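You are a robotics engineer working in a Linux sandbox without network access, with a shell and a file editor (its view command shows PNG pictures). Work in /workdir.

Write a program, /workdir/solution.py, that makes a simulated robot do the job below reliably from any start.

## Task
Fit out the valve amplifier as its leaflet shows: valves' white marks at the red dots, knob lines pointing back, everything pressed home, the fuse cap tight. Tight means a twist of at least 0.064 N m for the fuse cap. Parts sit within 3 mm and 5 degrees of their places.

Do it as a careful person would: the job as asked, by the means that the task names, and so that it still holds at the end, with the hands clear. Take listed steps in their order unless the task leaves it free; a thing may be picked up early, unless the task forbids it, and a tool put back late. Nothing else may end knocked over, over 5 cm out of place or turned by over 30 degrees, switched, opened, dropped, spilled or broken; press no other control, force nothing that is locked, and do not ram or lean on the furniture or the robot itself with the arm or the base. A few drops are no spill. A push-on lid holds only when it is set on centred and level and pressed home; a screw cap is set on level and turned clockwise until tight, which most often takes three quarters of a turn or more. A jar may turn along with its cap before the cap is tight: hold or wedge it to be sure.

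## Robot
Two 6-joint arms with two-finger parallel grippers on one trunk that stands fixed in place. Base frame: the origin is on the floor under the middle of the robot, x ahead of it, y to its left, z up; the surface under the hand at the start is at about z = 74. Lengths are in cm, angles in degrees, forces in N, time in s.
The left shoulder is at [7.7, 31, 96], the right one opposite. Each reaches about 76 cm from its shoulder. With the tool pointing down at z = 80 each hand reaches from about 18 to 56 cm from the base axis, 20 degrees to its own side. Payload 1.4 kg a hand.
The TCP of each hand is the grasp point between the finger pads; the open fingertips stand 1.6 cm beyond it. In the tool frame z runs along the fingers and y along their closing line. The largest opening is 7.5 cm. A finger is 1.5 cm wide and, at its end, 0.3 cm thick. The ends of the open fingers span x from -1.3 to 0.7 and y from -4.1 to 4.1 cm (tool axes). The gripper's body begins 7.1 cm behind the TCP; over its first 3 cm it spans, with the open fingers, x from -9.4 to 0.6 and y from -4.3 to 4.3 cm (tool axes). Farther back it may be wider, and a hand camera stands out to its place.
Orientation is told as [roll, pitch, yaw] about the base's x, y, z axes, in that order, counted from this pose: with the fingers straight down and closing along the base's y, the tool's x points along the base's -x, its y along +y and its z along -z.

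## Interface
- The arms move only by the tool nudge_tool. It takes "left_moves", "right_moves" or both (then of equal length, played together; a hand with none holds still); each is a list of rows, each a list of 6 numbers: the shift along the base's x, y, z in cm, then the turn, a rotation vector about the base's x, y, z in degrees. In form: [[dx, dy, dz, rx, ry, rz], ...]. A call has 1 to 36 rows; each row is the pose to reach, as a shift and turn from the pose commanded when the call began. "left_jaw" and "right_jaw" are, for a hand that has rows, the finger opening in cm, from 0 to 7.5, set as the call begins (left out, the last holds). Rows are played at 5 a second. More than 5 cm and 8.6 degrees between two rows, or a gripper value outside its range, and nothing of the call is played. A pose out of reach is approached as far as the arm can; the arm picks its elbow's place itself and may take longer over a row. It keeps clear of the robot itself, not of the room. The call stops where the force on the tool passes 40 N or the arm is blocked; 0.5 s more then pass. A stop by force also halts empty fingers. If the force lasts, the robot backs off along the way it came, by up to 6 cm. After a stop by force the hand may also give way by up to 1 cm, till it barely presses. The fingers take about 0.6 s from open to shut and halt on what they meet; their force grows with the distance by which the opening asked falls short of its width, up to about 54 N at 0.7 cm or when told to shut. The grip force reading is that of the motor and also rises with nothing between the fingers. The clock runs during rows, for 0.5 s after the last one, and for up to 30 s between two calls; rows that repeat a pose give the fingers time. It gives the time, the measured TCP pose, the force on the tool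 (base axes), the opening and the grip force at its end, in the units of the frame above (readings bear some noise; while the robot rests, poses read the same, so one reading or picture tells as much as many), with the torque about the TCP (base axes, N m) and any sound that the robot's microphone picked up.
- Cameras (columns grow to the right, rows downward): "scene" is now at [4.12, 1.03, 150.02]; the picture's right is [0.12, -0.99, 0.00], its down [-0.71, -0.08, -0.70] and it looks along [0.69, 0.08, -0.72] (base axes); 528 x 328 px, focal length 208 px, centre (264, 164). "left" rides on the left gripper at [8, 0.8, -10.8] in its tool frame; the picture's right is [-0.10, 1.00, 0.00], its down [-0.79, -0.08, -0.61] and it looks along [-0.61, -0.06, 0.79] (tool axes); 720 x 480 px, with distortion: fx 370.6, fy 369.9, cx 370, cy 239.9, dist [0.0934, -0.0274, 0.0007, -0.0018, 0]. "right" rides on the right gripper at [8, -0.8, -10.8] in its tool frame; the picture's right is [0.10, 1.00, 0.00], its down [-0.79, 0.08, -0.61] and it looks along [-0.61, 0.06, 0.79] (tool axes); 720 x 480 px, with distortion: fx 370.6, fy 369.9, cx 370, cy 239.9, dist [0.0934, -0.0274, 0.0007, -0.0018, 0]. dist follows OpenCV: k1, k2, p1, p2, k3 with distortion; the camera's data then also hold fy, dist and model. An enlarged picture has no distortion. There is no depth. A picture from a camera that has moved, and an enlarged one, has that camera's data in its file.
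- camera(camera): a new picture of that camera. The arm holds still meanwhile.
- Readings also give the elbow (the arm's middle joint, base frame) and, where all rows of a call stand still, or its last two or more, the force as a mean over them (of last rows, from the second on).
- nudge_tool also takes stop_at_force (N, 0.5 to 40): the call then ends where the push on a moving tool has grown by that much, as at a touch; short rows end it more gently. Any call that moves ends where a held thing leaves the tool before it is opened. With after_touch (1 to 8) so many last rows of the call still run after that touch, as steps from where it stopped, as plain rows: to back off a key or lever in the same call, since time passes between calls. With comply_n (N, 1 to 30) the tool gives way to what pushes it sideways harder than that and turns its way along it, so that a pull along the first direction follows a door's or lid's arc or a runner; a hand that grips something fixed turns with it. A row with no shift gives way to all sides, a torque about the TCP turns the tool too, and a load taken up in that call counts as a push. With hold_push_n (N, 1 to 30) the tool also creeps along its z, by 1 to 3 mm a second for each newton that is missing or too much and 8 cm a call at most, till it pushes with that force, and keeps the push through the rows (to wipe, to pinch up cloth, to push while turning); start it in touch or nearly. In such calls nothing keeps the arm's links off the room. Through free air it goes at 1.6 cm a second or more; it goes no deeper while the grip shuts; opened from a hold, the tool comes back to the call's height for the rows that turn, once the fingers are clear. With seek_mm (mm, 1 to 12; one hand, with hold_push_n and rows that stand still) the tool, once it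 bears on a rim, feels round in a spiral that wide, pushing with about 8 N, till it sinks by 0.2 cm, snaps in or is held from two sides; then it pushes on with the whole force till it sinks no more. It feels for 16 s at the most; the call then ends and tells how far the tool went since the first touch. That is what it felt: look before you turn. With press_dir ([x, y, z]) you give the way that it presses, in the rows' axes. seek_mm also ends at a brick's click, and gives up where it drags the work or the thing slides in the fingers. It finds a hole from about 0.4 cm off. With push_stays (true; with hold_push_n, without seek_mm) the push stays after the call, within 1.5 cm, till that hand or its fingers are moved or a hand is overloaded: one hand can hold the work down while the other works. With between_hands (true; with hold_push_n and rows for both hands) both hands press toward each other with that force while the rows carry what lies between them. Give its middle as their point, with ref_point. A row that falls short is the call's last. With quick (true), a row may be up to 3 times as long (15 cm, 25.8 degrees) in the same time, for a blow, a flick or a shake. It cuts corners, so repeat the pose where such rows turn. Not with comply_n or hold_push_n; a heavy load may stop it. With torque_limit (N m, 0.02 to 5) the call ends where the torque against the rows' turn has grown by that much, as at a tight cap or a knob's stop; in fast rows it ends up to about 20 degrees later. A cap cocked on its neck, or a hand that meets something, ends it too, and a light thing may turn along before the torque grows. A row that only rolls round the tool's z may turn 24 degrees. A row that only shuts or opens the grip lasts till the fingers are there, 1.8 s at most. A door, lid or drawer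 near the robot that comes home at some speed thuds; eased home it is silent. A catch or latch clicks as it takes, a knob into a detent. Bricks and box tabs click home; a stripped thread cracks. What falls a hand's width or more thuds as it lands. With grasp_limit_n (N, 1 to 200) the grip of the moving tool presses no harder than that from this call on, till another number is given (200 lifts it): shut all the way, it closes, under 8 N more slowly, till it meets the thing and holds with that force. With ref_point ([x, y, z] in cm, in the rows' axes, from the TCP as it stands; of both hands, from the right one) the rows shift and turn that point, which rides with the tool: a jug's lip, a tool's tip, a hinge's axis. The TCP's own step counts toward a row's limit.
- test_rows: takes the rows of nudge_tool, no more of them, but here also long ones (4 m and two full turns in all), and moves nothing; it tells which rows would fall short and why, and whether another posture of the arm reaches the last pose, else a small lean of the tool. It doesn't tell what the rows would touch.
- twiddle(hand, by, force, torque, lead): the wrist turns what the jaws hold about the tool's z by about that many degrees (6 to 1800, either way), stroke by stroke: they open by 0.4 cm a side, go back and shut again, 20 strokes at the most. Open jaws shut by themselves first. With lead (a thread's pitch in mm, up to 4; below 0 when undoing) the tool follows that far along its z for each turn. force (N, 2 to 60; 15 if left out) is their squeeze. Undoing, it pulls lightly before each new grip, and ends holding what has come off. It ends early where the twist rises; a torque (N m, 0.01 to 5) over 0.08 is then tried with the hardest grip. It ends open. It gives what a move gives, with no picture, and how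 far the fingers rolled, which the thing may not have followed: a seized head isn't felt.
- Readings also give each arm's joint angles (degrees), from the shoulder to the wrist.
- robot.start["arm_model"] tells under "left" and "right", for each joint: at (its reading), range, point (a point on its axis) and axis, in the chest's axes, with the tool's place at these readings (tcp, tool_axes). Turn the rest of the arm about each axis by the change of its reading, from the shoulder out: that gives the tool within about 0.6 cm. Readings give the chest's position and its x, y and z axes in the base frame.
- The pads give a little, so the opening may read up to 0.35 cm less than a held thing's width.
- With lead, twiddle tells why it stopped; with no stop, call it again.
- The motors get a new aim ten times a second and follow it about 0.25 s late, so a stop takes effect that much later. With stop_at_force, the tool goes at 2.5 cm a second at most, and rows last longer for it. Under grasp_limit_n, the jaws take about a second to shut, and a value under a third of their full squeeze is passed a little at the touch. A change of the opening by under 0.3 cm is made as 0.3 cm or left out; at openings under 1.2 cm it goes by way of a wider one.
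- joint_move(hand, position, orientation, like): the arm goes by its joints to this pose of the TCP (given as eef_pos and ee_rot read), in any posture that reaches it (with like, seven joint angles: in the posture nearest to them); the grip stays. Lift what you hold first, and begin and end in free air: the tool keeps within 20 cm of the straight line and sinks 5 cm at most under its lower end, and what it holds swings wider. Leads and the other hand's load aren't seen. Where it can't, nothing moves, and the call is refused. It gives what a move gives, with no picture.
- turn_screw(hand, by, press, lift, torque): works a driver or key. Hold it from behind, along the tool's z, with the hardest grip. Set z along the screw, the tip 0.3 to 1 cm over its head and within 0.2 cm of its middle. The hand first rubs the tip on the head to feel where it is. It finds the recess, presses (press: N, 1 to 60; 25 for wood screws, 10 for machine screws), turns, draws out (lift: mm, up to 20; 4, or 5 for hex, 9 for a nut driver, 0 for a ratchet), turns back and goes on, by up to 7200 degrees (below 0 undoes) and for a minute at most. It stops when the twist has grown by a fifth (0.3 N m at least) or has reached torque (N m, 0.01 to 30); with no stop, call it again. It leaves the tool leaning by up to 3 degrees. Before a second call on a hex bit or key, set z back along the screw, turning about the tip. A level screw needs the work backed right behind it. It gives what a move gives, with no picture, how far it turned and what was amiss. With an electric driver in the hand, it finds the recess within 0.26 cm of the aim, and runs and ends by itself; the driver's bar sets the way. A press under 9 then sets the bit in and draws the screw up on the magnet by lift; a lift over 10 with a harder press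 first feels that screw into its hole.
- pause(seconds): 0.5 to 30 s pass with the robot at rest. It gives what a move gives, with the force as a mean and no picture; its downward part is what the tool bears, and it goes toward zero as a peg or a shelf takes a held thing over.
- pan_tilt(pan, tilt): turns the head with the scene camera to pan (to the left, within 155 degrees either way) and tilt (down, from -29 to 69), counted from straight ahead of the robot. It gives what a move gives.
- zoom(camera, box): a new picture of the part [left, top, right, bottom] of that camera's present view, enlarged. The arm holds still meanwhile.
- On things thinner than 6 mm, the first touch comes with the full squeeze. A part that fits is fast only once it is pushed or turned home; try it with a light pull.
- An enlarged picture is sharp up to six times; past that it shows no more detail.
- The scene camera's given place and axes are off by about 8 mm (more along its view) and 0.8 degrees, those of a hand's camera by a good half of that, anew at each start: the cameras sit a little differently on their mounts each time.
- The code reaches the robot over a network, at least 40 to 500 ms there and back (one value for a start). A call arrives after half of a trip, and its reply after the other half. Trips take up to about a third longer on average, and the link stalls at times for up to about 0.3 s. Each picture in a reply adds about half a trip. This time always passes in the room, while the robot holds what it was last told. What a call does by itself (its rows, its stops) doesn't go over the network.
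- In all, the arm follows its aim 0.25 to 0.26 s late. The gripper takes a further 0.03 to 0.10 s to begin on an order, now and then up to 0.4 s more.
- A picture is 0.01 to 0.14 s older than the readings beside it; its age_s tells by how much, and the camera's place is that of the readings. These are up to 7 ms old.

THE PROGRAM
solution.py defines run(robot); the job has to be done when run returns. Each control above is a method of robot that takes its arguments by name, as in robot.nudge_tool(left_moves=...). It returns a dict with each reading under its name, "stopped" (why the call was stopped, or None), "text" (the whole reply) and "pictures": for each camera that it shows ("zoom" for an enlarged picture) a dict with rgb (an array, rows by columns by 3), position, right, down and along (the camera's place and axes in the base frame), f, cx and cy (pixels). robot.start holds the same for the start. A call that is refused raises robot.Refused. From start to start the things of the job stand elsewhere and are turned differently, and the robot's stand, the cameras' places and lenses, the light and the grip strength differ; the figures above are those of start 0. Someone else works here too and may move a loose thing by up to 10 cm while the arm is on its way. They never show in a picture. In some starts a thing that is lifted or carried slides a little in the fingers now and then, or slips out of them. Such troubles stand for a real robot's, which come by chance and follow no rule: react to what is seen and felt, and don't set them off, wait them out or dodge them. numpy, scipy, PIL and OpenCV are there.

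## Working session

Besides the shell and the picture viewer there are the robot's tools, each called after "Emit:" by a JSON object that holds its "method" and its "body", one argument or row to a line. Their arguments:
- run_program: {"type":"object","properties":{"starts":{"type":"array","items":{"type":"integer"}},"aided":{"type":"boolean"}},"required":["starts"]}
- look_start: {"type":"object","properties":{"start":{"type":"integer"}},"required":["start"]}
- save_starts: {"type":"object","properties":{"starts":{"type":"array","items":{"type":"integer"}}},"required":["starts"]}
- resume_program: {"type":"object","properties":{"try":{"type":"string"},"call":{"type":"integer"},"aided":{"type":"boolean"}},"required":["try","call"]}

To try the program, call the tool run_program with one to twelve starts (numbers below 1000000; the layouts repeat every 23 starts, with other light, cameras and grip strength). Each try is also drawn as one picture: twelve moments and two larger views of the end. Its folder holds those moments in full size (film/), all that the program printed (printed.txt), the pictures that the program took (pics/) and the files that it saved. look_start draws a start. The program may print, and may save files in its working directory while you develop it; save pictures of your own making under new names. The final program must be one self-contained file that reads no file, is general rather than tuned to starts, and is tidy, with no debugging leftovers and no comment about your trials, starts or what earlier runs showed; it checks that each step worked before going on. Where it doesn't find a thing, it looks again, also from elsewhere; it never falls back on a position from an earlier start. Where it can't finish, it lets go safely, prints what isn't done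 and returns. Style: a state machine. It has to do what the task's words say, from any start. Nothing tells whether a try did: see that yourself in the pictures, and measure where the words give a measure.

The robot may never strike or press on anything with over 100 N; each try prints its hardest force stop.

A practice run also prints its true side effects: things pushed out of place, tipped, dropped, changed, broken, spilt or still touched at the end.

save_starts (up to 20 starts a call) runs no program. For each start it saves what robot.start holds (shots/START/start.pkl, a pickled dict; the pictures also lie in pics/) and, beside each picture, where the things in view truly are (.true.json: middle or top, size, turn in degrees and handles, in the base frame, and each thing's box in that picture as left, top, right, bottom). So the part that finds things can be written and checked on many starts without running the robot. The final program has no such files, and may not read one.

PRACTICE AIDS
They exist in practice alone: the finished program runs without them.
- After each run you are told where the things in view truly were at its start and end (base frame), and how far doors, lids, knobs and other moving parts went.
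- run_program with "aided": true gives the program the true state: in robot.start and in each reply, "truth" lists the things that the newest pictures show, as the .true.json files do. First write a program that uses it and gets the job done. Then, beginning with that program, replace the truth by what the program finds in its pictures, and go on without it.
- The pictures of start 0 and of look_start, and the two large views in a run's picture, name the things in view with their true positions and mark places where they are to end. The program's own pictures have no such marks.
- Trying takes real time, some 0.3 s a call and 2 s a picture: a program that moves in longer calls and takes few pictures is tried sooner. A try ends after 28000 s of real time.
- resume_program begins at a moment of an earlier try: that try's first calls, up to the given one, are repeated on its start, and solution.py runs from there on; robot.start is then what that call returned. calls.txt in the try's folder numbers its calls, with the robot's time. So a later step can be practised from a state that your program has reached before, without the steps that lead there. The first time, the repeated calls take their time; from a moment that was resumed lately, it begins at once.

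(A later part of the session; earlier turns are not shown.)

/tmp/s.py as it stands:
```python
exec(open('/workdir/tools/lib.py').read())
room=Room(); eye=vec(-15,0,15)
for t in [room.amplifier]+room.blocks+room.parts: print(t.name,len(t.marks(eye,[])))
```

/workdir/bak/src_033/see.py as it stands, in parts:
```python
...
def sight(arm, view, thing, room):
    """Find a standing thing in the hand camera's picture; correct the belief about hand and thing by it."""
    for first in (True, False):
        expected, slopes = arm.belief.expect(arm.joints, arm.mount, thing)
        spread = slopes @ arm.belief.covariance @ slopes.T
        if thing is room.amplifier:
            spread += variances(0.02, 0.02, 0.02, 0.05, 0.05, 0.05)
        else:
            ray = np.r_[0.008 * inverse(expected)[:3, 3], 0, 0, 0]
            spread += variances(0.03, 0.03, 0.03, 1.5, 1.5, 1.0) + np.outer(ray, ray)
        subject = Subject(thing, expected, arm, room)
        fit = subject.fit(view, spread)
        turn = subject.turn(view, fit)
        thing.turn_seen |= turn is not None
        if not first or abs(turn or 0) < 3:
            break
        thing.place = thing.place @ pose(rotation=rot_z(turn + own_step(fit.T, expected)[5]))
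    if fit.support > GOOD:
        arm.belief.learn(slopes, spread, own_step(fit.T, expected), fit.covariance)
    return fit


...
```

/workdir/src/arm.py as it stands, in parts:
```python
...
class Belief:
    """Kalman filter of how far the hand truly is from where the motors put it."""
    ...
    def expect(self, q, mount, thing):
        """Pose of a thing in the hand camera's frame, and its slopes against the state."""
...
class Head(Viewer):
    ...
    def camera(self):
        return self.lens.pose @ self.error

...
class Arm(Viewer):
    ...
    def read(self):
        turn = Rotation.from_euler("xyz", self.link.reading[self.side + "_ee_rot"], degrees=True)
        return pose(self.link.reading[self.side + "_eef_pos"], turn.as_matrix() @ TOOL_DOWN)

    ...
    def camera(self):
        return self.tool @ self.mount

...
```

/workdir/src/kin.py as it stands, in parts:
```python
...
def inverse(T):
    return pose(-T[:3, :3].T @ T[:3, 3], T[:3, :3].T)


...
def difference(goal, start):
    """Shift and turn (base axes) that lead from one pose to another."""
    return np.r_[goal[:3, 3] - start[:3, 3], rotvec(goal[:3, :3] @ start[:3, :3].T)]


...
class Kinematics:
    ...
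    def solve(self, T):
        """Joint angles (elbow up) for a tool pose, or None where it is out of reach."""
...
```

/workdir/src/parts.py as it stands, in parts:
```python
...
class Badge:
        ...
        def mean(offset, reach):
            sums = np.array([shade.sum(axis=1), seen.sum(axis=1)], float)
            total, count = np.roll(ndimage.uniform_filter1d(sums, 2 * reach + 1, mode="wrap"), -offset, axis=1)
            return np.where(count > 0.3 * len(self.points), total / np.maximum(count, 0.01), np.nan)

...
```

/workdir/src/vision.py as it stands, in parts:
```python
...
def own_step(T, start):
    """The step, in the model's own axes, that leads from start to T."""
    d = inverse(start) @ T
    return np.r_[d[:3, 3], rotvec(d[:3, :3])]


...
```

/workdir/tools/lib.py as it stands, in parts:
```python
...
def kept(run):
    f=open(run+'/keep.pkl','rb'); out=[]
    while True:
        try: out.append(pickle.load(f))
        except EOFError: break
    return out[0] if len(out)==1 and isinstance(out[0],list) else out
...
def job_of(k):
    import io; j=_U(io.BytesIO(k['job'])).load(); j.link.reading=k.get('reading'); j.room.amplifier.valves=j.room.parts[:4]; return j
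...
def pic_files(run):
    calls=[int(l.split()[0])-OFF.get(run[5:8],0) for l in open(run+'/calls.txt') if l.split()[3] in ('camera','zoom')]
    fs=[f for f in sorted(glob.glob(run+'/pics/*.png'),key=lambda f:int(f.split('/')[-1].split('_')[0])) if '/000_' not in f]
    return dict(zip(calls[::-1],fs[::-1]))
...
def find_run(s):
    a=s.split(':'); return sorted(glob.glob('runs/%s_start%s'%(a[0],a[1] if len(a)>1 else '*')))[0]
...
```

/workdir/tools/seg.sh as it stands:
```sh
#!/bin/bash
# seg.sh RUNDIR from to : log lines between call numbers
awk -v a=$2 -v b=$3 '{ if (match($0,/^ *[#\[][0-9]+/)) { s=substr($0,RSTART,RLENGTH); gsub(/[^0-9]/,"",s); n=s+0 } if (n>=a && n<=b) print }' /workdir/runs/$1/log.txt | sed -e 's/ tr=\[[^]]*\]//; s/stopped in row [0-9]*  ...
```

View /workdir/runs/053_start130/film.png

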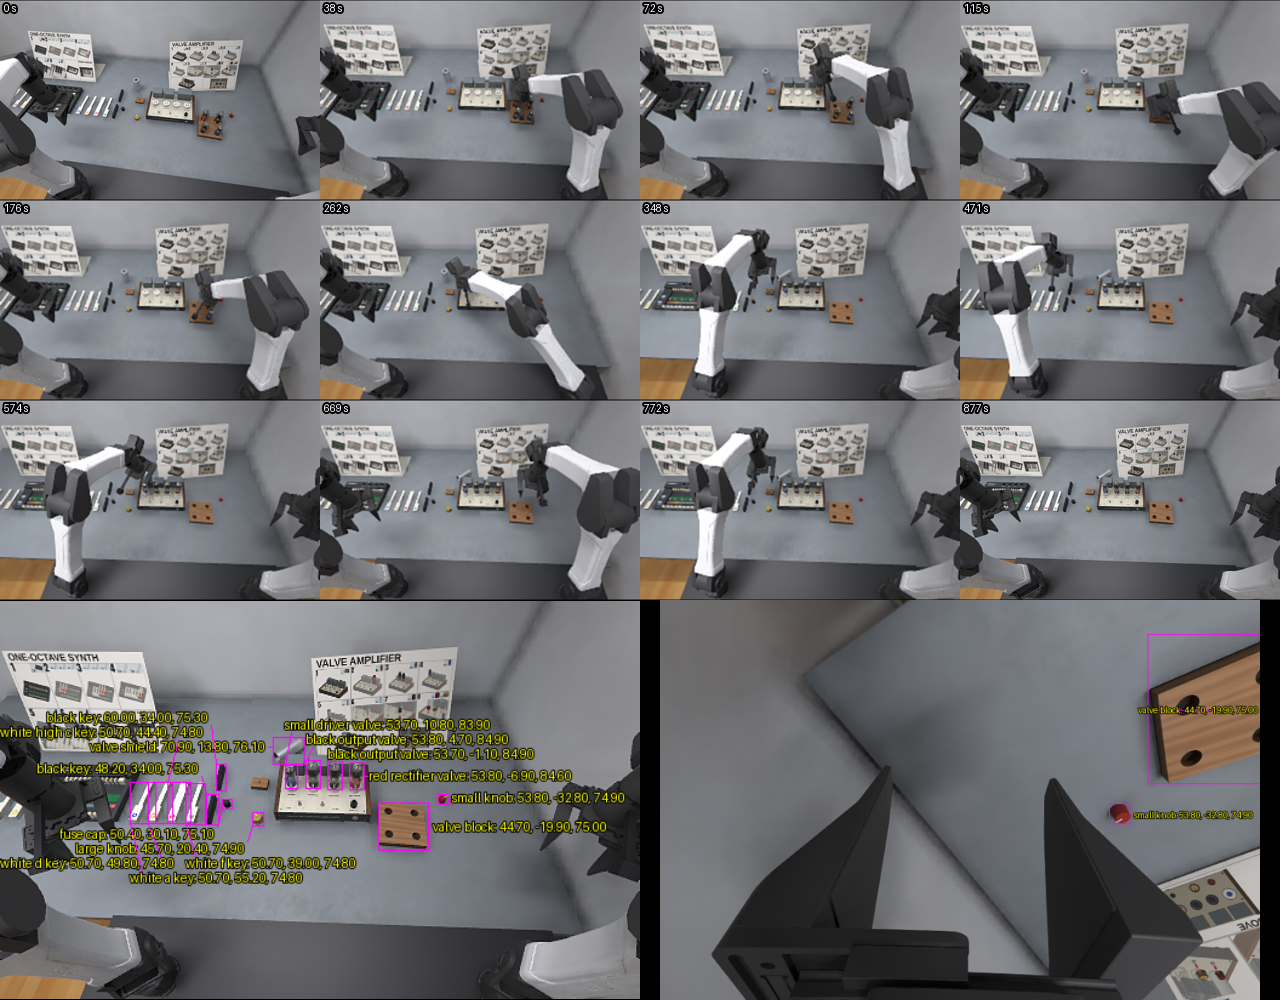

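```bash
cd /workdir && W=170 tools/seg.sh 053_start148 37 70 | grep -v "measure" | head -50; echo ....; W=170 tools/seg.sh 053_start127 25 50 | grep -v measure | head -40
```

```text
[37] search None 
 #38 joint0 p=[10.98 50.01 91.55] Fz=0 Mz=-0.01 o=7.51/0.0 
 #39 joint0 p=[10.98 50.01 91.54] Fz=0 Mz=0.0 o=7.51/0.0 
 #40 nudge14 p=[46.52 39.84 91.43] Fz=-1 Mz=-0.01 o=7.51/0.0 
 #41 outlook left eye=[ 38.89 33.78 100.8 ]
[41] search None 
 #42 joint0 p=[ 28.62 -31.29 99.22] Fz=1 Mz=0.02 o=7.51/0.0 
 #43 joint0 p=[ 28.62 -31.29 99.22] Fz=-1 Mz=0.01 o=7.51/0.0 
 #44 nudge0 p=[ 28.62 -31.28 99.22] Fz=0 Mz=-0.05 o=7.51/0.1 
 #45 nudge21 p=[27.58 21.77 92.84] Fz=-0 Mz=-0.01 o=7.51/0.1 
 #46 sight amplifier 0.27/348 0.7s
 #47 nudge5 p=[31.5 29.8 84.95] Fz=1 Mz=-0.01 o=7.51/0.0 
 #48 sight amplifier 0.21/291 0.8s
 #49 nudge4 p=[32.59 24.74 87.84] Fz=-1 Mz=-0.04 o=7.51/0.0 
 #50 sight amplifier 0.30/304 0.8s
 #51 nudge6 p=[26.91 27.92 89.08] Fz=-0 Mz=0.02 o=7.51/0.0 
 #52 sight amplifier 0.28/335 0.7s
TROUBLE search None Trouble('the hand camera does not find the amplifier')
[52] recover None 
 #53 joint0 p=[26.88 27.94 89.11] Fz=-0 Mz=0.03 o=7.51/0.0 
 #54 joint0 p=[26.94 27.96 89.22] Fz=0 Mz=0.0 o=7.51/0.0 
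[54] survey None 
 #55 nudge23 p=[ 28.99 -30.15 99.27] Fz=1 Mz=0.0 o=7.51/0.0 
 #56 pan_t0 p=[ 28.99 -30.15 99.26] Fz=1 Mz=-0.03 o=7.51/0.1 
 #58 outlook scene eye=[ 2.09 5.68 147.56]
[60] search None 
 #61 joint0 p=[ 9.74 53.83 99.18] Fz=0 Mz=-0.02 o=7.51/0.1 
 #62 joint0 p=[ 9.74 53.83 99.18] Fz=0 Mz=0.01 o=7.51/0.0 
 #63 nudge14 p=[11.02 50.23 91.47] Fz=1 Mz=0.0 o=7.51/0.1 
 #64 sight amplifier 0.96/122 dtool=[-0.06 0.04 -0. -0.03 0.09 0.13] 0.1s
 #64 outlook left eye=[ 1.29 51.15 100.87]
[64] search None 
 #65 joint0 p=[10.93 50.27 91.48] Fz=0 Mz=-0.03 o=7.51/0.1 
 #66 joint0 p=[10.93 50.27 91.48] Fz=-0 Mz=0.04 o=7.51/0.0 
 #67 nudge14 p=[46.32 40.12 91.78] Fz=1 Mz=0.01 o=7.51/0.0 
 #68 outlook left eye=[ 38.68 34. 101.1 ]
[68] search None 
 #69 joint0 p=[ 28.99 -30.14 99.23] Fz=0 Mz=-0.02 o=7.51/0.1 
 #70 joint0 p=[ 28.99 -30.14 99.23] Fz=-0 Mz=0.01 o=7.51/0.0 
....
 #25 joint0 p=[ 27.6 44.27 101.86] Fz=0 Mz=0.04 o=7.5/0.0 
 #26 joint0 p=[ 27.6 44.27 101.86] Fz=0 Mz=-0.02 o=7.5/0.0 
 #27 nudge16 p=[41.71 6.15 96.95] Fz=0 Mz=-0.04 o=7.5/0.0 
 #28 sight amplifier 0.94/375 dtool=[ 0.97 0.35 0.11 1.48 -3.58 1.68] 0.7s
 #29 nudge5 p=[48.44 2.87 88.1 ] Fz=-2 Mz=-0.01 o=7.5/0.0 
 #30 sight amplifier 0.92/365 dtool=[-0.2 -0.14 0.03 0.17 0.03 -0.36] 0.1s
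 #31 nudge5 p=[57.26 7.88 88.62] Fz=-2 Mz=0.07 o=7.5/0.1 
 #32 sight amplifier 0.74/132 dtool=[-0.03 0.03 0.07 0.09 -0.17 0.07] 0.3s
 #32 outlook left eye=[44.56 11.67 94.32]
[33] search None 
[33] choose None 
[33] inspect rectifier 
 #34 joint0 p=[ 25.42 -42.09 99.09] Fz=1 Mz=-0.06 o=7.5/0.1 T(52.3, -19.0, 79.6)/-30/0 
 #35 joint0 p=[ 25.41 -42.1 99.09] Fz=-0 Mz=-0.02 o=7.5/0.1 T(52.3, -19.0, 79.6)/-30/0 
 #36 nudge0 p=[ 25.41 -42.1 99.09] Fz=0 Mz=-0.01 o=7.5/0.0 T(52.3, -19.0, 79.6)/-30/0 
 #37 nudge18 p=[41.37 -0.25 97.89] Fz=-1 Mz=0.06 o=7.5/0.2 T(52.3, -19.0, 79.6)/-30/0 
 #38 sight amplifier 0.38/379 0.7s
 #39 nudge5 p=[47.9 2.07 88.73] Fz=0 Mz=-0.01 o=7.5/0.0 T(52.3, -19.0, 79.6)/-30/0 
 #40 sight amplifier 0.21/319 0.8s
 #41 nudge4 p=[44.95 -1.3 91.84] Fz=-1 Mz=-0.07 o=7.5/0.1 T(52.3, -19.0, 79.6)/-30/0 
 #42 sight amplifier 0.27/357 0.8s
 #43 nudge6 p=[43.8 2.76 92.66] Fz=-1 Mz=0.03 o=7.5/0.0 T(52.3, -19.0, 79.6)/-30/0 
 #44 sight amplifier 0.24/374 0.8s
TROUBLE inspect rectifier Trouble('the hand camera does not find the amplifier')
[44] recover rectifier 
 #45 joint0 p=[43.8 2.77 92.67] Fz=-2 Mz=0.02 o=7.5/0.1 T(52.3, -19.0, 79.6)/-30/0 
 #46 joint0 p=[43.85 2.79 92.73] Fz=-0 Mz=-0.02 o=7.5/0.0 T(52.3, -19.0, 79.6)/-30/0 
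[46] survey rectifier 
 #47 nudge19 p=[ 25.73 -41.84 99.06] Fz=1 Mz=0.02 o=7.5/0.0 T(52.3, -19.0, 79.6)/-30/0 
 #48 pan_t0 p=[ 25.72 -41.84 99.05] Fz=1 Mz=0.03 o=7.5/0.0 T(52.3, -19.0, 79.6)/-30/0 
 #50 outlook scene eye=[ 5.25 1.18 146.99]
```

```bash
cd /workdir && W=190 tools/seg.sh 053_start130 238 264 | head -60; grep -n "left the tool" -B3 runs/05[0-3]*/log.txt runs/04*/log.txt | grep -v TROUBLE | cut -c1-220 | head -40
```

```text
 #238 joint0 p=[46.24 0.6 88.29] Fz=0 Mz=-0.02 o=7.5/0.0 T(66.9, 24.7, 78.8)/-4/0 
[238] approach shield ('left', 45, 0, -10, 2.0, None)
 #239 nudge15 p=[61.58 23.24 88.48] Fz=1 Mz=0.05 o=5.5/0.0 T(66.9, 24.7, 78.8)/-4/0 
 #240 sight shield 0.92/164 dtool=[ 0. -0.07 0.1 -0.11 -0.05 -0.05] at=[67.55 23.37 74. ] -0 d=[ 0.13 0.09 -0. -0. ] T(66.9, 24.7, 78.8)/-4/0 0.0s
[240] reach shield 
 #241 nudge8 p=[65.03 23.26 83.75] Fz=0 Mz=0.07 o=5.5/0.0 T(66.9, 24.7, 78.8)/-4/0 
 #242 nudge1 p=[65.24 23.47 83.9 ] Fz=1 Mz=0.02 o=5.5/0.1 T(66.9, 24.7, 78.8)/-4/0 
 #243 sight shield 0.92/186 dtool=[ 0.03 -0.07 0.05 -0.1 -0.04 -0.03] at=[67.56 23.38 74. ] -0 d=[ 0.01 0.01 -0. -0.01] T(66.9, 24.7, 78.8)/-4/0 0.0s
 #244 nudge11 p=[67.35 23.32 81.46] Fz=1 Mz=0.0 o=5.5/0.1 T(66.9, 24.7, 78.8)/-4/0 
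 #245 nudge1 p=[67.84 23.38 81.81] Fz=-0 Mz=-0.03 o=5.5/0.0 T(66.9, 24.7, 78.8)/-4/0 
 #246 nudge1 p=[67.73 23.39 81.69] Fz=0 Mz=0.03 o=5.5/0.1 T(66.9, 24.7, 78.8)/-4/0 
 #247 nudge1 p=[67.54 23.33 81.6 ] Fz=0 Mz=-0.02 o=5.5/0.0 T(66.9, 24.7, 78.8)/-4/0 
 #248 sight shield 0.82/190 dtool=[-0. 0.07 0.01 0.05 -0.03 0.04] at=[67.55 23.34 74. ] 2 d=[-0.02 -0.04 -0. 2.06] T(66.9, 24.7, 78.8)/-4/0 0.0s
 #249 nudge1 p=[67.38 23.36 81.5 ] Fz=1 Mz=0.0 o=5.5/0.2 T(66.9, 24.7, 78.8)/-4/0 
 #250 nudge1 p=[67.46 23.33 81.56] Fz=0 Mz=-0.04 o=5.5/0.0 T(66.9, 24.7, 78.8)/-4/0 
 #251 nudge1 p=[67.71 23.37 81.78] Fz=1 Mz=-0.07 o=5.5/0.0 T(66.9, 24.7, 78.8)/-4/0 
 #252 nudge1 p=[67.68 23.33 81.75] Fz=1 Mz=0.0 o=5.5/0.1 T(66.9, 24.7, 78.8)/-4/0 
 #253 nudge1 p=[67.5 23.34 81.64] Fz=1 Mz=-0.01 o=5.5/0.0 T(66.9, 24.7, 78.8)/-4/0 
[253] grasp shield 
 #254 nudge8 p=[67.5 23.35 81.64] Fz=0 Mz=0.02 o=3.92/33.1 T(66.9, 24.7, 78.8)/-3/1 
[254] lift shield 
 #255 nudge4 off=[12.86 14.01 -4.85 0.14 1.1 12.15] Fz=-3 Mz=0.05 o=3.92/32.0 T(66.5, 24.7, 79.0)/-3/1 
 #256 nudge5 off=[12.92 13.84 -0.72 0.12 0.61 11.96] Fz=-1 Mz=0.0 o=3.92/32.6 T(66.6, 24.7, 83.2)/-3/1 
[256] carry shield 
 #257 nudge9 off=[ 8.14 6.06 7.37 -0.1 -0.2 5.92] Fz=-1 Mz=-0.03 o=0.0/3.3 T(70.9, 13.8, 76.1)/-45/90 the held thing left the tool
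 #258 joint0 off=[ 8.16 6.14 7.4 -0.11 -0.3 6.02] Fz=1 Mz=-0.03 o=0.0/3.4 T(70.9, 13.8, 76.1)/-45/90 
TROUBLE carry shield Stopped('the left arm the held thing left the tool')
[258] recover shield 
 #259 joint0 off=[ 8.16 6.16 7.4 -0.11 -0.3 6.02] Fz=0 Mz=-0.04 o=0.0/3.3 T(70.9, 13.8, 76.1)/-45/90 
 #260 joint0 off=[ 8.16 6.16 7.4 -0.11 -0.3 6.02] Fz=-1 Mz=-0.04 o=0.0/3.2 T(70.9, 13.8, 76.1)/-45/90 
[260] survey shield 
 #261 nudge17 p=[25.63 41.9 99.03] Fz=2 Mz=0.03 o=0.0/3.0 T(70.9, 13.8, 76.1)/-45/90 
 #262 pan_t0 p=[25.63 41.9 99.03] Fz=1 Mz=0.01 o=0.0/3.2 T(70.9, 13.8, 76.1)/-45/90 
 #264 outlook scene eye=[ 3.43 -0.75 148.89]
runs/050_start133/log.txt-728-[531] lift large knob t=720 cpu=86 
runs/050_start133/log.txt-729-   #532 nudge15 t=723 off=[-7.46  7.88  0.86 -0.55 -0.03 50.74] tr=[-0.   -0.4  -0.5   0.63 -0.21  0.21] Fz=-2 Mz=-0.04 o=2.83/44.7 T(21.7, 35.9, 81.3)/95/1 
runs/050_start133/log.txt-730-[532] set_aside large knob t=723 cpu=86 
runs/050_start133/log.txt:731:   #533 nudge17 t=725 off=[-6.07  1.57  2.17 -1.85  1.45 28.4 ] tr=[ 20.52  23.21 -21.86 -14.7    5.8  -35.56] Fz=0 Mz=-0.02 o=0.0/4.1 T(24.7, 34.6, 74.9)/62/0 stopped in row 4 (left hand): 
runs/050_start133/log.txt-732-   #534 joint0 t=726 off=[-6.06  1.59  2.18 -1.86  1.44 28.5 ] tr=[ 0.07 -0.    0.03 -0.04  0.01 -0.03] Fz=0 Mz=0.0 o=0.0/3.8 T(24.7, 34.6, 74.9)/62/0 
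--
runs/051_start128/log.txt-710-[525] lift large knob t=845 cpu=99 
runs/051_start128/log.txt-711-   #526 nudge14 t=849 off=[-0.61 18.18  1.5   0.   -0.29 19.14] tr=[-0.23 -0.35 -0.72  0.56 -0.28 -0.19] Fz=-0 Mz=-0.02 o=2.85/54.5 T(19.5, 47.5, 81.8)/64/0 
runs/051_start128/log.txt-712-[526] set_aside large knob t=849 cpu=99 
runs/051_start128/log.txt:713:   #527 nudge27 t=856 off=[ -8.07 -20.37  -1.96  -0.75  -0.69 -84.24] tr=[ 0.12  0.66  0.34 -0.13  0.4  -0.24] Fz=1 Mz=0.02 o=0.0/33.2 T(41.5, 15.6, 74.9)/-51/0 stopped in row 27 (left hand)
runs/051_start128/log.txt-714-   #528 joint0 t=857 off=[ -8.04 -20.36  -1.93  -0.89  -0.76 -84.13] tr=[ 0.09  0.13 -0.13  0.12  0.09 -0.01] Fz=-1 Mz=0.03 o=0.0/33.2 T(41.5, 15.6, 74.9)/-51/0 
--
runs/053_start130/log.txt-342-   #255 nudge4 t=319 off=[12.86 14.01 -4.85  0.14  1.1  12.15] tr=[ 0.07 -1.46  0.1  -0.54  0.02  0.17] Fz=-3 Mz=0.05 o=3.92/32.0 T(66.5, 24.7, 79.0)/-3/1 
runs/053_start130/log.txt-343-   #256 nudge5 t=321 off=[12.92 13.84 -0.72  0.12  0.61 11.96] tr=[ 0.08 -0.91 -0.89  0.38  0.31 -0.19] Fz=-1 Mz=0.0 o=3.92/32.6 T(66.6, 24.7, 83.2)/-3/1 
runs/053_start130/log.txt-344-[256] carry shield t=321 cpu=52 
runs/053_start130/log.txt:345:   #257 nudge9 t=323 off=[ 8.14  6.06  7.37 -0.1  -0.2   5.92] tr=[  9.32 -14.92  12.15   3.27   2.4    2.42] Fz=-1 Mz=-0.03 o=0.0/3.3 T(70.9, 13.8, 76.1)/-45/90 stopped in row 4 (left hand)
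runs/053_start130/log.txt-346-   #258 joint0 t=324 off=[ 8.16  6.14  7.4  -0.11 -0.3   6.02] tr=[ 0.07  0.11 -0.17  0.16 -0.03 -0.01] Fz=1 Mz=-0.03 o=0.0/3.4 T(70.9, 13.8, 76.1)/-45/90 
--
runs/045_start98/log.txt-705-   #531 nudge8 t=825 p=[35.35 17.32 75.76] tr=[-0.08  0.34 -0.14 -0.02  0.12  0.31] Fz=0 Mz=0.03 o=2.79/47.0 T(36.0, 17.2, 75.0)/42/0 
runs/045_start98/log.txt-706-[531] lift large knob t=825 cpu=83 
runs/045_start98/log.txt-707-   #532 nudge4 t=826 off=[-12.45  14.94  -5.02  -0.58   0.72  40.96] tr=[-0.07 -1.23 -0.34 -0.14  0.1   0.24] Fz=-2 Mz=0.05 o=2.79/46.0 T(35.8, 16.8, 75.3)/41/1 
runs/045_start98/log.txt:708:   #533 nudge5 t=829 off=[-12.48  15.24  -0.67  -0.26   0.51  40.96] tr=[-0.19 -1.08  0.13 -0.41 -0.   -0.05] Fz=-0 Mz=0.03 o=0.0/0.0 T(34.9, 16.4, 74.9)/43/0 stopped in row 5 (right hand): t
runs/045_start98/log.txt-709-   #534 joint0 t=830 off=[-12.43  15.2   -0.68  -0.31   0.6   40.96] tr=[ 0.08 -0.06  0.13 -0.16  0.06  0.06] Fz=-0 Mz=0.01 o=0.0/0.0 T(34.9, 16.4, 74.9)/43/0 
--
runs/049_start110/log.txt-671-[482] grasp large knob t=717 cpu=79 
runs/049_start110/log.txt-672-   #483 nudge8 t=720 p=[19.61 39.09 76.52] tr=[-0.09  0.09 -0.04  0.4  -0.04  0.05] Fz=0 Mz=0.04 o=2.84/45.0 T(19.8, 38.2, 75.0)/96/0 
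runs/049_start110/log.txt-673-[483] lift large knob t=720 cpu=79 
runs/049_start110/log.txt:674:   #484 nudge14 t=722 off=[-7.16  9.54 -2.97 -0.4   0.07 51.09] tr=[ 4.   -6.25 -5.57 12.57 -1.28  3.94] Fz=-1 Mz=-0.05 o=0.0/25.8 T(21.0, 37.7, 74.9)/94/0 stopped in row 6 (left hand): the 
runs/049_start110/log.txt-675-   #485 joint0 t=722 off=[-7.17  9.55 -2.95 -0.4   0.07 50.99] tr=[-0.04  0.09 -0.06 -0.01 -0.02  0.06] Fz=1 Mz=0.02 o=0.0/25.9 T(21.0, 37.7, 74.9)/94/0 
```

```bash
cd /workdir && cat tools/fit.py | head -60; cat tools/lib.py; grep -n "mount" exp/dbg.py runs/053_start127/log.txt | head
```

```text
exec(open('/workdir/tools/lib.py').read())
# usage: fit.py run n... : draws the kept fits whose last picture is call n (green fit; exp=1: expected pose)
run=find_run(sys.argv[1]); ims=[]; want=[int(a) for a in sys.argv[2:] if a.isdigit()]; names=[a for a in sys.argv[2:] if not a.isdigit()]
for k in kept(run):
    if 'ns' in k and (k['ns'][-1] in want or not want) and (not names or any(n in k['name'] for n in names)) and k['count']>0:
        j=job_of(k); arm=j.arms[k['side']=='right']; thing=[t for t in [j.room.amplifier]+j.room.parts+j.room.blocks if t.name==k['name']][0]
        T=inverse(arm.camera)@thing.place if 'exp' in os.environ else k['T']
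        v=views_of(run,k)[-1]; m=Subject(thing,T,arm,j.room).marks(T)
        im=draw(v,T,visible_marks(v,T,m),crop=int(os.environ.get('crop',45)),size=(440,360)); cv2.putText(im,'%d %s %.2f'%(k['ns'][-1],k['name'],k['support']),(3,12),0,.45,(255,255,0),1); ims.append(im)
show('a',tile(ims[:16],min(len(ims),3 if len(ims)<10 else 4)))
import sys,json,glob,pickle,os,time
from scipy import optimize
os.chdir('/workdir')
for f in ('kin','vision','model','parts','arm','plan','see','find','job'): exec(compile(open('src/%s.py'%f).read(),'src/%s.py'%f,'exec'))
exec(open('exp/aid.py').read())
np.set_printoptions(precision=2,suppress=True,linewidth=200)
class FakeRobot:
    def __init__(s,n): s.start=pickle.load(open('shots/%d/start.pkl'%n,'rb'))
def all_truth(n):
    out={}
    for m in (n,n+23):
        for f in glob.glob('shots/%d/pics/*.true.json'%m):
            d=json.load(open(f))
            for t in (d if isinstance(d,list) else d.get('things',d)): out[(t['name'],tuple(t['centre']))]=t
    return list(out.values())
def load(f):
    f=f.replace('.png','')
    d=json.load(open(f+'.json')); d['rgb']=cv2.imread(f+'.png')[...,::-1].copy()
    return d
def show(name,im): cv2.imwrite('/workdir/view/'+name+'.png',np.ascontiguousarray(im[...,::-1]) if im.ndim==3 else im)
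s_=open('tools/shape.py').read(); exec(s_[s_.index('def draw'):])
def kept(run):
    f=open(run+'/keep.pkl','rb'); out=[]
    while True:
        try: out.append(pickle.load(f))
        except EOFError: break
    return out[0] if len(out)==1 and isinstance(out[0],list) else out
class _U(pickle.Unpickler):
    def persistent_load(s,n): return globals()[n]
def job_of(k):
    import io; j=_U(io.BytesIO(k['job'])).load(); j.link.reading=k.get('reading'); j.room.amplifier.valves=j.room.parts[:4]; return j
def views_of(run,k):
    f=pic_files(run); return [View(load(f[n])) for n in k['ns']]
def view_of(run,k):
    return View(load(pic_files(run)[k['n']]))
OFF={'021':113}
def pic_files(run):
    calls=[int(l.split()[0])-OFF.get(run[5:8],0) for l in open(run+'/calls.txt') if l.split()[3] in ('camera','zoom')]
    fs=[f for f in sorted(glob.glob(run+'/pics/*.png'),key=lambda f:int(f.split('/')[-1].split('_')[0])) if '/000_' not in f]
    return dict(zip(calls[::-1],fs[::-1]))
def run_truth(run):
    out={}
    for k in kept(run):
        for t in k.get('truth') or []: out[(t['name'],tuple(t['centre']))]=t
    return list(out.values())
def find_run(s):
    a=s.split(':'); return sorted(glob.glob('runs/%s_start%s'%(a[0],a[1] if len(a)>1 else '*')))[0]
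def fresh(j):
    for p,f in zip(j.room.parts,parts_in_order()):
        k={a:getattr(p,a) for a in ('place','fitted')}; p.__dict__.clear(); p.__dict__.update(f.__dict__); p.__dict__.update(k)
    return j
exp/dbg.py:57:    keep(kind='slid',name=part.name,ns=[view.n],side=arm.side,job=snap,reading={k:v for k,v in j.link.reading.items() if k!='pictures'},T=inverse(arm.mount)@(arm.held if h is None else h),support=1,count=0)
exp/dbg.py:62:    keep(kind='held',name=part.name,ns=[ncall()],side=arm.side,job=snap,reading={k:v for k,v in j.link.reading.items() if k!='pictures'},T=inverse(arm.mount)@h,support=s,count=0)
```

```bash
cd /workdir && cat > /tmp/a.py <<'E'
exec(open('/workdir/tools/lib.py').read())
for r,ns in (('053:127',(38,40,42,44)),('053:148',(46,48,50,52))):
    run=find_run(r); K=kept(run)
    for k in K:
        if k['kind']=='sight' and k['side']=='right' and k['name']=='amplifier' and (k['ns'][-1] in ns or k['support']>.5):
            j=job_of(k); arm=j.arms[1]; exp=inverse(arm.camera)@j.room.amplifier.place
            print(r,k['ns'],round(k['support'],2),'mount',difference(arm.mount,j.arms[0].mount),'fit-exp',own_step(k['T'],exp))
            if k['support']>.5: 
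                print(' state', arm.belief.state); good=k; break
    ks=[k for k in K if k['kind']=='sight' and k['side']=='right' and k['ns'][-1]>good['ns'][-1]][3]; j=job_of(ks); st=j.arms[1].belief.state; print(' later state',st, '\n sigmas',st/np.maximum(Belief.SPREAD,1e-9))
    for k in K:
        if k['kind']=='sight' and k['side']=='right' and k['ns'][-1] in ns:
            j=job_of(k); arm=j.arms[1]; exp=inverse(arm.camera)@j.room.amplifier.place; e2,sl=arm.belief.expect(arm.joints,arm.mount,j.room.amplifier); sp=sl@arm.belief.covariance@sl.T
            arm.belief.state=st.copy(); arm.belief.state[16:]=0; tr=inverse(arm.camera)@j.room.amplifier.place; d=own_step(tr,exp); print('  true-exp',d,'sig',np.sqrt(np.diag(sp)),'maha',np.sqrt(d@np.linalg.solve(sp,d)))
E
python3 /tmp/a.py; exp=1 crop=150 python3 tools/fit.py 053:127 38 40 42 44; sed -n 140,363p src/vision.py
```

```text
053:127 [38] 0.38 mount [ -0.46  -1.48   0.73   0.56  -0.09 -11.45] fit-exp [ 0.24  0.92  1.15  1.63 -3.33 -4.55]
053:127 [40] 0.21 mount [ -0.46  -1.48   0.73   0.56  -0.09 -11.45] fit-exp [-1.56  1.07  1.25  1.58 -0.82 -2.9 ]
053:127 [42] 0.27 mount [ -0.46  -1.48   0.73   0.56  -0.09 -11.45] fit-exp [ 0.02  0.71  0.18  1.58  0.67 -5.62]
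053:127 [44] 0.24 mount [ -0.46  -1.48   0.73   0.56  -0.09 -11.45] fit-exp [-0.92  1.36  1.19  1.93 -2.32 -2.83]
053:127 [57] 0.91 mount [ -0.46  -1.48   0.73   0.56  -0.09 -11.45] fit-exp [ 0.08  1.12  1.82  4.02 -3.27 -4.69]
 state [0. 0. 0. 0. 0. 0. 0. 0. 0. 0. 0. 0. 0. 0. 0. 0. 0. 0. 0. 0. 0. 0. 0. 0. 0. 0.]
 later state [ 0.46  0.45  0.13  3.48 -0.49 -4.05 -0.11 -0.03 -0.2   0.02  3.01  0.49 -0.02 -0.07  0.21 -0.23  0.   -0.08 -0.03  0.1  -0.1   0.07  0.    0.    0.    0.  ] 
 sigmas [ 0.36  0.45  0.11  1.74 -0.24 -2.03 -0.19 -0.05 -0.33  0.03  2.51  0.41 -0.08 -0.14  0.43 -0.46  0.   -0.32 -0.09  0.2  -0.2   0.13  0.    0.    0.    0.  ]
  true-exp [ 0.09  0.86  1.73  3.7  -3.48 -4.7 ] sig [2.35 2.48 1.69 2.48 2.53 2.48] maha 3.752115510082224
  true-exp [-0.52  0.85  1.39  3.94 -3.49 -4.61] sig [2.11 2.21 1.62 2.48 2.57 2.48] maha 3.7469763486288845
  true-exp [-0.26  0.66  1.67  3.67 -3.18 -4.64] sig [2.24 2.3  1.71 2.42 2.61 2.49] maha 3.767530821225185
  true-exp [-0.28  1.    1.56  4.22 -3.74 -4.57] sig [2.17 2.36 1.64 2.57 2.5  2.44] maha 3.7261410116300686
053:148 [46] 0.27 mount [ -0.43  -1.65   0.78  -0.13   0.02 -11.23] fit-exp [ 0.87 -0.84  4.14 -0.03 -4.33  1.64]
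053:148 [48] 0.21 mount [ -0.43  -1.65   0.78  -0.13   0.02 -11.23] fit-exp [ 4.42  0.57  3.79  0.43 -2.81 -0.72]
053:148 [50] 0.3 mount [ -0.43  -1.65   0.78  -0.13   0.02 -11.23] fit-exp [ 0.82  3.48  3.68  0.01 -2.63 -1.1 ]
053:148 [52] 0.28 mount [ -0.43  -1.65   0.78  -0.13   0.02 -11.23] fit-exp [-0.32 -1.29  3.66 -0.54 -3.3   0.94]
053:148 [154] 0.92 mount [ -0.43  -1.65   0.78  -0.13   0.02 -11.23] fit-exp [ 0.41  4.99  4.28  1.04 -5.52  4.45]
 state [0. 0. 0. 0. 0. 0. 0. 0. 0. 0. 0. 0. 0. 0. 0. 0. 0. 0. 0. 0. 0. 0. 0. 0. 0. 0.]
    def __init__(self, points=(), tangents=(), spot=0.0):
        self.points = np.array(points, float).reshape(-1, 3)
        self.tangents = np.broadcast_to(np.array(tangents, float).reshape(-1, 3), self.points.shape)
        self.spot = np.broadcast_to(np.array(spot, float), len(self.points))

    def __add__(self, other):
        return Marks(np.r_[self.points, other.points], np.r_[self.tangents, other.tangents],
                     np.r_[self.spot, other.spot])

    def __getitem__(self, keep):
        return Marks(self.points[keep], self.tangents[keep], self.spot[keep])

    def __len__(self):
        return len(self.points)

    def moved(self, T):
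        return Marks(apply(T, self.points), self.tangents @ T[:3, :3].T, self.spot)


def line_marks(start, end, spacing):
    start, end = vec(*start), vec(*end)
    count = max(1, int(np.linalg.norm(end - start) / spacing))
    return Marks(start + (end - start) * (np.arange(count)[:, None] + 0.5) / count, unit(end - start))


def ring_marks(radius, height, spacing):
    angle = np.linspace(0, 2 * np.pi, max(12, int(2 * np.pi * radius / spacing)), endpoint=False)
    c, s = np.cos(angle), np.sin(angle)
    return Marks(np.c_[radius * c, radius * s, 0 * c + height], np.c_[-s, c, 0 * c])


def flank_marks(lower, upper, eye, spacing):
    """The two outline edges of the cone between two (radius, height) corners."""
    (r1, z1), (r2, z2) = lower, upper
    cosine = (r1 + (r2 - r1) / (z2 - z1) * (eye[2] - z1)) / max(math.hypot(eye[0], eye[1]), 1e-6)
    marks = Marks()
    if abs(cosine) < 0.97:
        for side in (-1, 1):
            a = math.atan2(eye[1], eye[0]) + side * math.acos(cosine)
            c, s = math.cos(a), math.sin(a)
            marks += line_marks((r1 * c, r1 * s, z1), (r2 * c, r2 * s, z2), spacing)
    return marks


def dome_marks(radius, base, top, eye):
    """The outline of a dome, half an ellipsoid, that rises from the height base to top."""
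    size, centre = vec(radius, radius, top - base), vec(0, 0, base)
    toward = (eye - centre) / size
    far = toward @ toward
    side = unit(np.cross(UP, toward))
    up, angle = unit(np.cross(toward, side)), np.linspace(0.1, np.pi - 0.1, 24)[:, None]
    points = toward / far + math.sqrt(max(1 - 1 / far, 0)) * (np.cos(angle) * side + np.sin(angle) * up)
    return Marks(centre + size * points, unit(size * (np.cos(angle) * up - np.sin(angle) * side)))


def normals_of(view, T, marks):
    """Pixels of the marks, their normals in the picture and the pixels to a cm there."""
    inside = apply(T, marks.points)
    pixels = view.project(inside)
    along = unit(view.project(apply(T, marks.points + 0.01 * marks.tangents)) - pixels + 1e-9)
    return pixels, along[:, ::-1] * (1, -1), view.focal[0] / inside[:, 2]


def find_edges(view, T, marks, reach):
    """For each mark the nearest strong edge across it: pixel, normal and weight."""
    pixels, normals, scale = normals_of(view, T, marks)
    span = max(1.5, reach * float(np.median(scale)))
    step = max(0.5, span / 12)
    half = int(span / step) + 6
    across = np.arange(-half, half + 1) * step
    aside = np.linspace(-1, 1, 5) * float(np.clip(0.04 * np.median(scale), 1.2, 4))
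    grid = (pixels[:, None, None] + normals[:, None, None] * across[:, None, None]
            + (normals[:, ::-1] * (1, -1))[:, None, None] * aside[:, None])
    profile = view.sample(grid).mean(axis=2)
    blur = max(0.9 / step, 1.0)
    slope = np.linalg.norm(ndimage.gaussian_filter1d(profile, blur, axis=1, order=1), axis=-1) * blur
    level = ndimage.gaussian_filter1d(profile.mean(axis=-1), 2 * blur, axis=1)
    strength = slope / (0.012 * level + 0.7)
    peak = (slope >= np.roll(slope, 1, 1)) & (slope > np.roll(slope, -1, 1)) & (np.abs(across) <= span)
    merit = peak * strength / (strength + 4) * np.exp(-(across / span) ** 2)
    row, best = np.arange(len(pixels)), np.clip(merit.argmax(axis=1), 1, len(across) - 2)
    a, b, c = (slope[row, best + k] for k in (-1, 0, 1))
    offset = across[best] + step * np.clip(0.5 * (a - c) / np.minimum(a - 2 * b + c, -1e-6), -1, 1)
    weight = np.clip((strength[row, best] - 1.0) / 2.5, 0, 1) * peak[row, best]
    return pixels + normals * offset[:, None], normals, weight


def find_spots(view, T, marks, reach):
    """For each mark the middle of the nearest dark spot in its level plane: pixel and weight."""
    found, weight = np.zeros((len(marks), 2)), np.zeros(len(marks))
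    for size in np.unique(marks.spot):
        which = marks.spot == size
        step = size / 3
        half = int((reach + 2.5 * size) / step)
        axis = np.arange(-half, half + 1) * step
        grid = np.stack(np.meshgrid(axis, axis, [0.0], indexing="ij"), axis=-1)[:, :, 0]
        shade = view.sample(view.project(apply(T, marks.points[which, None, None] + grid)))[..., 1]
        wide = ndimage.gaussian_filter(shade, (0, 4.5, 4.5), mode="nearest")
        dark = 1 - ndimage.gaussian_filter(shade, (0, 2, 2), mode="nearest") / (wide + 1)
        far = np.linalg.norm(grid, axis=-1)
        peak = (dark == ndimage.maximum_filter(dark, (1, 3, 3))) & (far <= reach + step)
        merit = peak * np.clip(dark, 0, 0.1) * np.exp(-(far / (reach + step)) ** 2)
        row = np.arange(which.sum())
        i, j = np.clip(np.unravel_index(merit.reshape(len(row), -1).argmax(axis=1), far.shape), 1, 2 * half - 1)
        middle = dark[row, i, j]
        point, roundness = marks.points[which] + grid[i, j], []
        for k, (a, c) in enumerate(((dark[row, i - 1, j], dark[row, i + 1, j]),
                                    (dark[row, i, j - 1], dark[row, i, j + 1]))):
            curve = np.minimum(a - 2 * middle + c, -1e-6)
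            point[:, k] += step * np.clip(0.5 * (a - c) / curve, -1, 1)
            roundness.append(-curve)
        found[which] = view.project(apply(T, point))
        weight[which] = (np.clip((middle - 0.015) / 0.03, 0, 1) * peak[row, i, j]
                         * (np.minimum(*roundness) > 0.15 * np.maximum(*roundness)))
    return found, weight


class Fit:
    """A model's pose in the camera's frame, the share of its marks that were met, and its covariance."""

    def __init__(self, T, support, count, covariance):
        self.T, self.support, self.count, self.covariance = T, support, count, covariance
        self.merit = support * math.sqrt(count)


def variances(*sigmas):
    return np.diag(np.square(sigmas))


def nudged(T, step):
    return T @ pose(step[:3], rot(step[3:]))


def own_step(T, start):
    """The step, in the model's own axes, that leads from start to T."""
    d = inverse(start) @ T
    return np.r_[d[:3, 3], rotvec(d[:3, :3])]


def pixel_slopes(view, T, points):
    base = view.project(apply(T, points))
    return base, np.stack([(view.project(apply(nudged(T, e * 0.01), points)) - base) / 0.01 for e in np.eye(6)], -1)


def visible_marks(view, T, marks):
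    inside = apply(T, marks.points)
    return marks[view.contains(view.project(inside)) & (inside[:, 2] > 2)]


def refine(view, marks_for, T, prior, spread, reaches):
    """Move the model onto the picture's edges and spots, searching ever less far."""
    stiffness = np.linalg.inv(spread)
    support, total, normal = 0.0, 0, stiffness
    for reach in reaches:
        marks, pairs = visible_marks(view, T, marks_for(T)), []
        edges, spots = marks[marks.spot == 0], marks[marks.spot > 0]
        total = len(edges) + 4 * len(spots)
        if total < 8:
            return Fit(T, 0.0, total, spread)
        if len(edges):
            pairs.append((edges.points, *find_edges(view, T, edges, reach), 1.0))
        if len(spots):
            found, weight = find_spots(view, T, spots, reach)
            pairs += [(spots.points, found, np.tile(axis, (len(spots), 1)), weight, 2.0) for axis in np.eye(2)]
        for _ in range(3):
            normal, pull, support = stiffness.copy(), -stiffness @ own_step(T, prior), 0.0
            for points, found, across, weight, worth in pairs:
                pixels, slopes = pixel_slopes(view, T, points)
                miss = ((found - pixels) * across).sum(axis=1)
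                J = np.einsum("nk,nkp->np", across, slopes)
                noise = np.maximum(0.35 * reach * view.focal[0] / apply(T, points)[:, 2], 0.6)
                agree = weight / (1 + (miss / noise) ** 2) ** 2
                w = worth * agree / noise ** 2 / 2
                normal += J.T @ (J * w[:, None])
                pull += J.T @ (w * miss)
                support += worth * (np.minimum(2 * weight, 1) * (np.abs(miss) < 1.5 * noise)).sum()
            T = nudged(T, np.linalg.solve(normal, pull))
    return Fit(T, support / total, total, np.linalg.inv(normal))


def evidence_maps(view, blur):
    """Blurred maps of edge direction (three tensor parts) and of small dark spots."""
    smooth = cv2.GaussianBlur(view.rgb, (0, 0), max(0.8, blur / 4))
    gain = max(0.9, blur / 4) / (0.012 * smooth.mean(axis=2) + 0.7) / 8
    gx, gy = (cv2.Sobel(smooth, cv2.CV_32F, *order) * gain[..., None] for order in ((1, 0), (0, 1)))
    tensor = np.stack([(gx * gx).sum(2), (gx * gy).sum(2), (gy * gy).sum(2)], axis=-1)
    tensor /= (tensor[..., 0] + tensor[..., 2] + 9)[..., None]
    green = cv2.GaussianBlur(view.rgb[..., 1], (0, 0), 0.7)
    size = 2 * int(2.5 * blur) + 3
    ground = cv2.morphologyEx(green, cv2.MORPH_CLOSE, np.ones((size, size), np.uint8))
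    dark = np.clip(4 * (1 - green / (ground + 1)) - 0.4, 0, 1) * (ground > 0.7 * np.percentile(green, 80))
    dark = cv2.dilate(dark.astype(np.float32), np.ones((int(blur) | 1,) * 2, np.uint8))
    return cv2.GaussianBlur(np.dstack([tensor, dark]).astype(np.float32), (0, 0), 0.7 * blur)


def search(view, marks, T, shifts, variants, grain, keep):
    """The best few poses among the variants of T, each shifted by each of the shifts (model axes)."""
    marks = visible_marks(view, T, marks)
    if len(marks) < 6:
        return [T]
    marks = marks[(marks.spot > 0) | (np.arange(len(marks)) % (1 + len(marks) // 220) == 0)]
    maps = evidence_maps(view, max(1.0, grain * view.focal[0] / np.median(apply(T, marks.points)[:, 2])))
    scores = []
    for variant in variants:
        base, slopes = pixel_slopes(view, variant, marks.points)
        nx, ny = normals_of(view, variant, marks)[1].T
        pixels = base + np.einsum("nkp,sp->snk", slopes[..., :3], shifts)
        m = view.sample(pixels, maps)
        edge = m[..., 0] * (nx * nx - 0.5 * ny * ny) + 3 * m[..., 1] * nx * ny + m[..., 2] * (ny * ny - 0.5 * nx * nx)
        scores.append((np.where(marks.spot > 0, 3 * m[..., 3], edge) * view.contains(pixels)).sum(axis=1))
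    scores = np.array(scores)
    best, score, chosen = scores.argmax(axis=0), scores.max(axis=0), []
    for _ in range(keep):
        k = int(score.argmax())
        chosen.append(variants[best[k]] @ pose(shifts[k]))
        score[np.linalg.norm(shifts - shifts[k], axis=1) < 3 * grain] = -np.inf
    return chosen


def disc(radius, step, first=(1, 0, 0), second=(0, 1, 0)):
    """A grid of shifts over a disc in the plane of two directions."""
    axis = np.arange(-int(radius / step), int(radius / step) + 1) * step
    a, b = (g.ravel() for g in np.meshgrid(axis, axis))
    return (np.outer(a, first) + np.outer(b, second))[np.hypot(a, b) <= radius]Traceback (most recent call last):
  File "/tmp/a.py", line 10, in <module>
    ks=[k for k in K if k['kind']=='sight' and k['side']=='right' and k['ns'][-1]>good['ns'][-1]][3]; j=job_of(ks); st=j.arms[1].belief.state; print(' later state',st, '\n sigmas',st/np.maximum(Belief.SPREAD,1e-9))
       ~~~~~~~~~~~~~~~~~~~~~~~~~~~~~~~~~~~~~~~~~~~~~~~~~~~~~~~~~~~~~~~~~~~~~~~~~~~~~~~~~~~~~~~~~~^^^
IndexError: list index out of range
```

View /workdir/view/a.png

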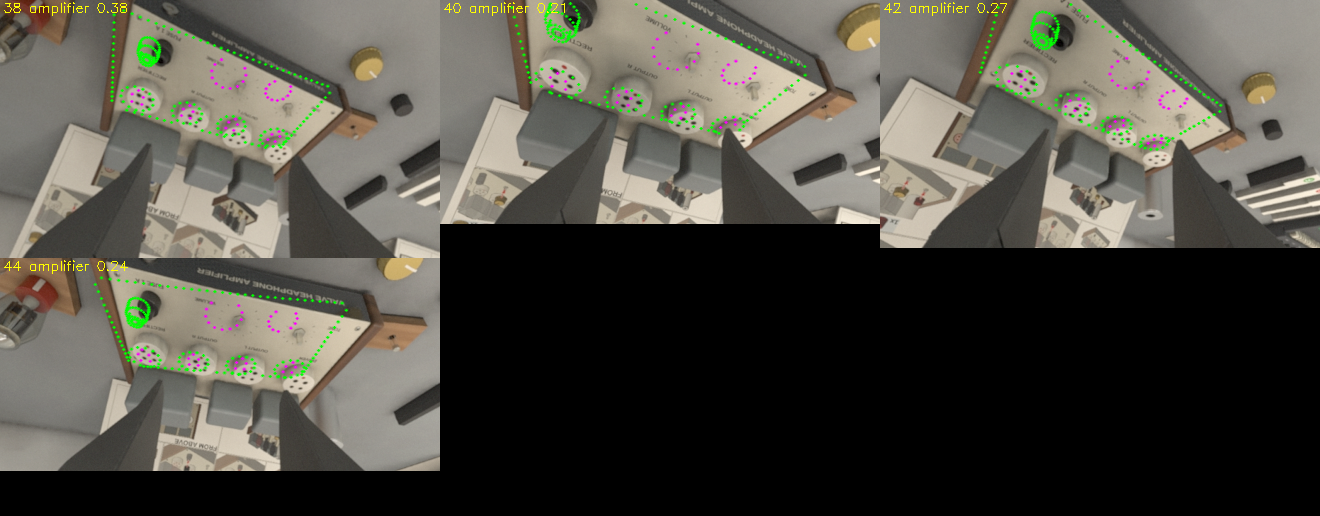

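```bash
cd /workdir && cat > tools/first.py <<'E'
exec(open('/workdir/tools/lib.py').read())
D=[]
for run in sorted(glob.glob('runs/04[459]_*')+glob.glob('runs/05[0-9]_*')):
    try: K=kept(run)
    except Exception as e: print(run,e); continue
    for side in ('left','right'):
        ks=[k for k in K if k['kind']=='sight' and k['side']==side and k['name']=='amplifier']
        g=[k for k in ks if k['support']>.7]
        if not g: continue
        k=g[0]
        try: j=job_of(k)
        except Exception as e: print(run,e); continue
        arm=j.arms[side=='right']
        if np.abs(arm.belief.state).max()>0: print(run,side,'not first',[round(x['support'],2) for x in ks[:3]]); continue
        exp,sl=arm.belief.expect(arm.joints,arm.mount,j.room.amplifier); sp=sl@arm.belief.covariance@sl.T; d=own_step(k['T'],exp)
        dt=difference(arm.camera@exp@inverse(k['T'])@inverse(arm.mount),arm.tool)
        D.append(dict(run=run,side=side,k=k,f=pic_files(run)[k['ns'][-1]],d=d,maha=np.sqrt(d@np.linalg.solve(sp,d)),dt=dt,tries=ks.index(k)))
pickle.dump(D,open('/tmp/first.pkl','wb'))
print(len(D),'maha',np.sort([d['maha'] for d in D]).round(1)); A=np.array([d['dt'] for d in D]); print('tool err mean',A.mean(0),'sd',A.std(0),'max',np.abs(A).max(0)); A=np.array([d['d'] for d in D]); print('obj err mean',A.mean(0),'sd',A.std(0),'max',np.abs(A).max(0)); print([(d['run'],d['tries']) for d in D if d['tries']])
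E
time python3 tools/first.py
```

```text
runs/049_start111 left not first [np.float64(0.62), np.float64(0.68), 0.0]
75 maha [0.6 0.8 0.8 0.8 0.9 0.9 1.  1.  1.1 1.1 1.2 1.2 1.2 1.3 1.3 1.3 1.3 1.4 1.4 1.4 1.4 1.4 1.5 1.5 1.5 1.5 1.5 1.5 1.6 1.6 1.6 1.6 1.6 1.6 1.6 1.6 1.6 1.7 1.7 1.7 1.7 1.7 1.8 1.8 1.9 1.9 2.  2.  2.
 2.  2.  2.1 2.2 2.2 2.3 2.3 2.3 2.3 2.4 2.4 2.4 2.4 2.6 2.7 2.7 2.8 2.8 2.9 3.  3.1 3.2 3.3 3.4 3.5 3.7]
tool err mean [-0.51  0.14 -0.09  0.03  0.08 -0.2 ] sd [1.1  1.08 0.38 1.81 2.08 2.41] max [2.61 2.64 2.17 4.63 5.15 5.33]
obj err mean [ 0.62 -0.01  0.21  0.15 -0.25  0.2 ] sd [1.32 1.7  0.92 1.79 2.08 2.41] max [3.59 4.99 4.28 4.27 5.52 5.33]
[('runs/053_start127', 4), ('runs/053_start148', 16)]
real	0m1.748s
user	0m1.600s
sys	0m0.262s
```

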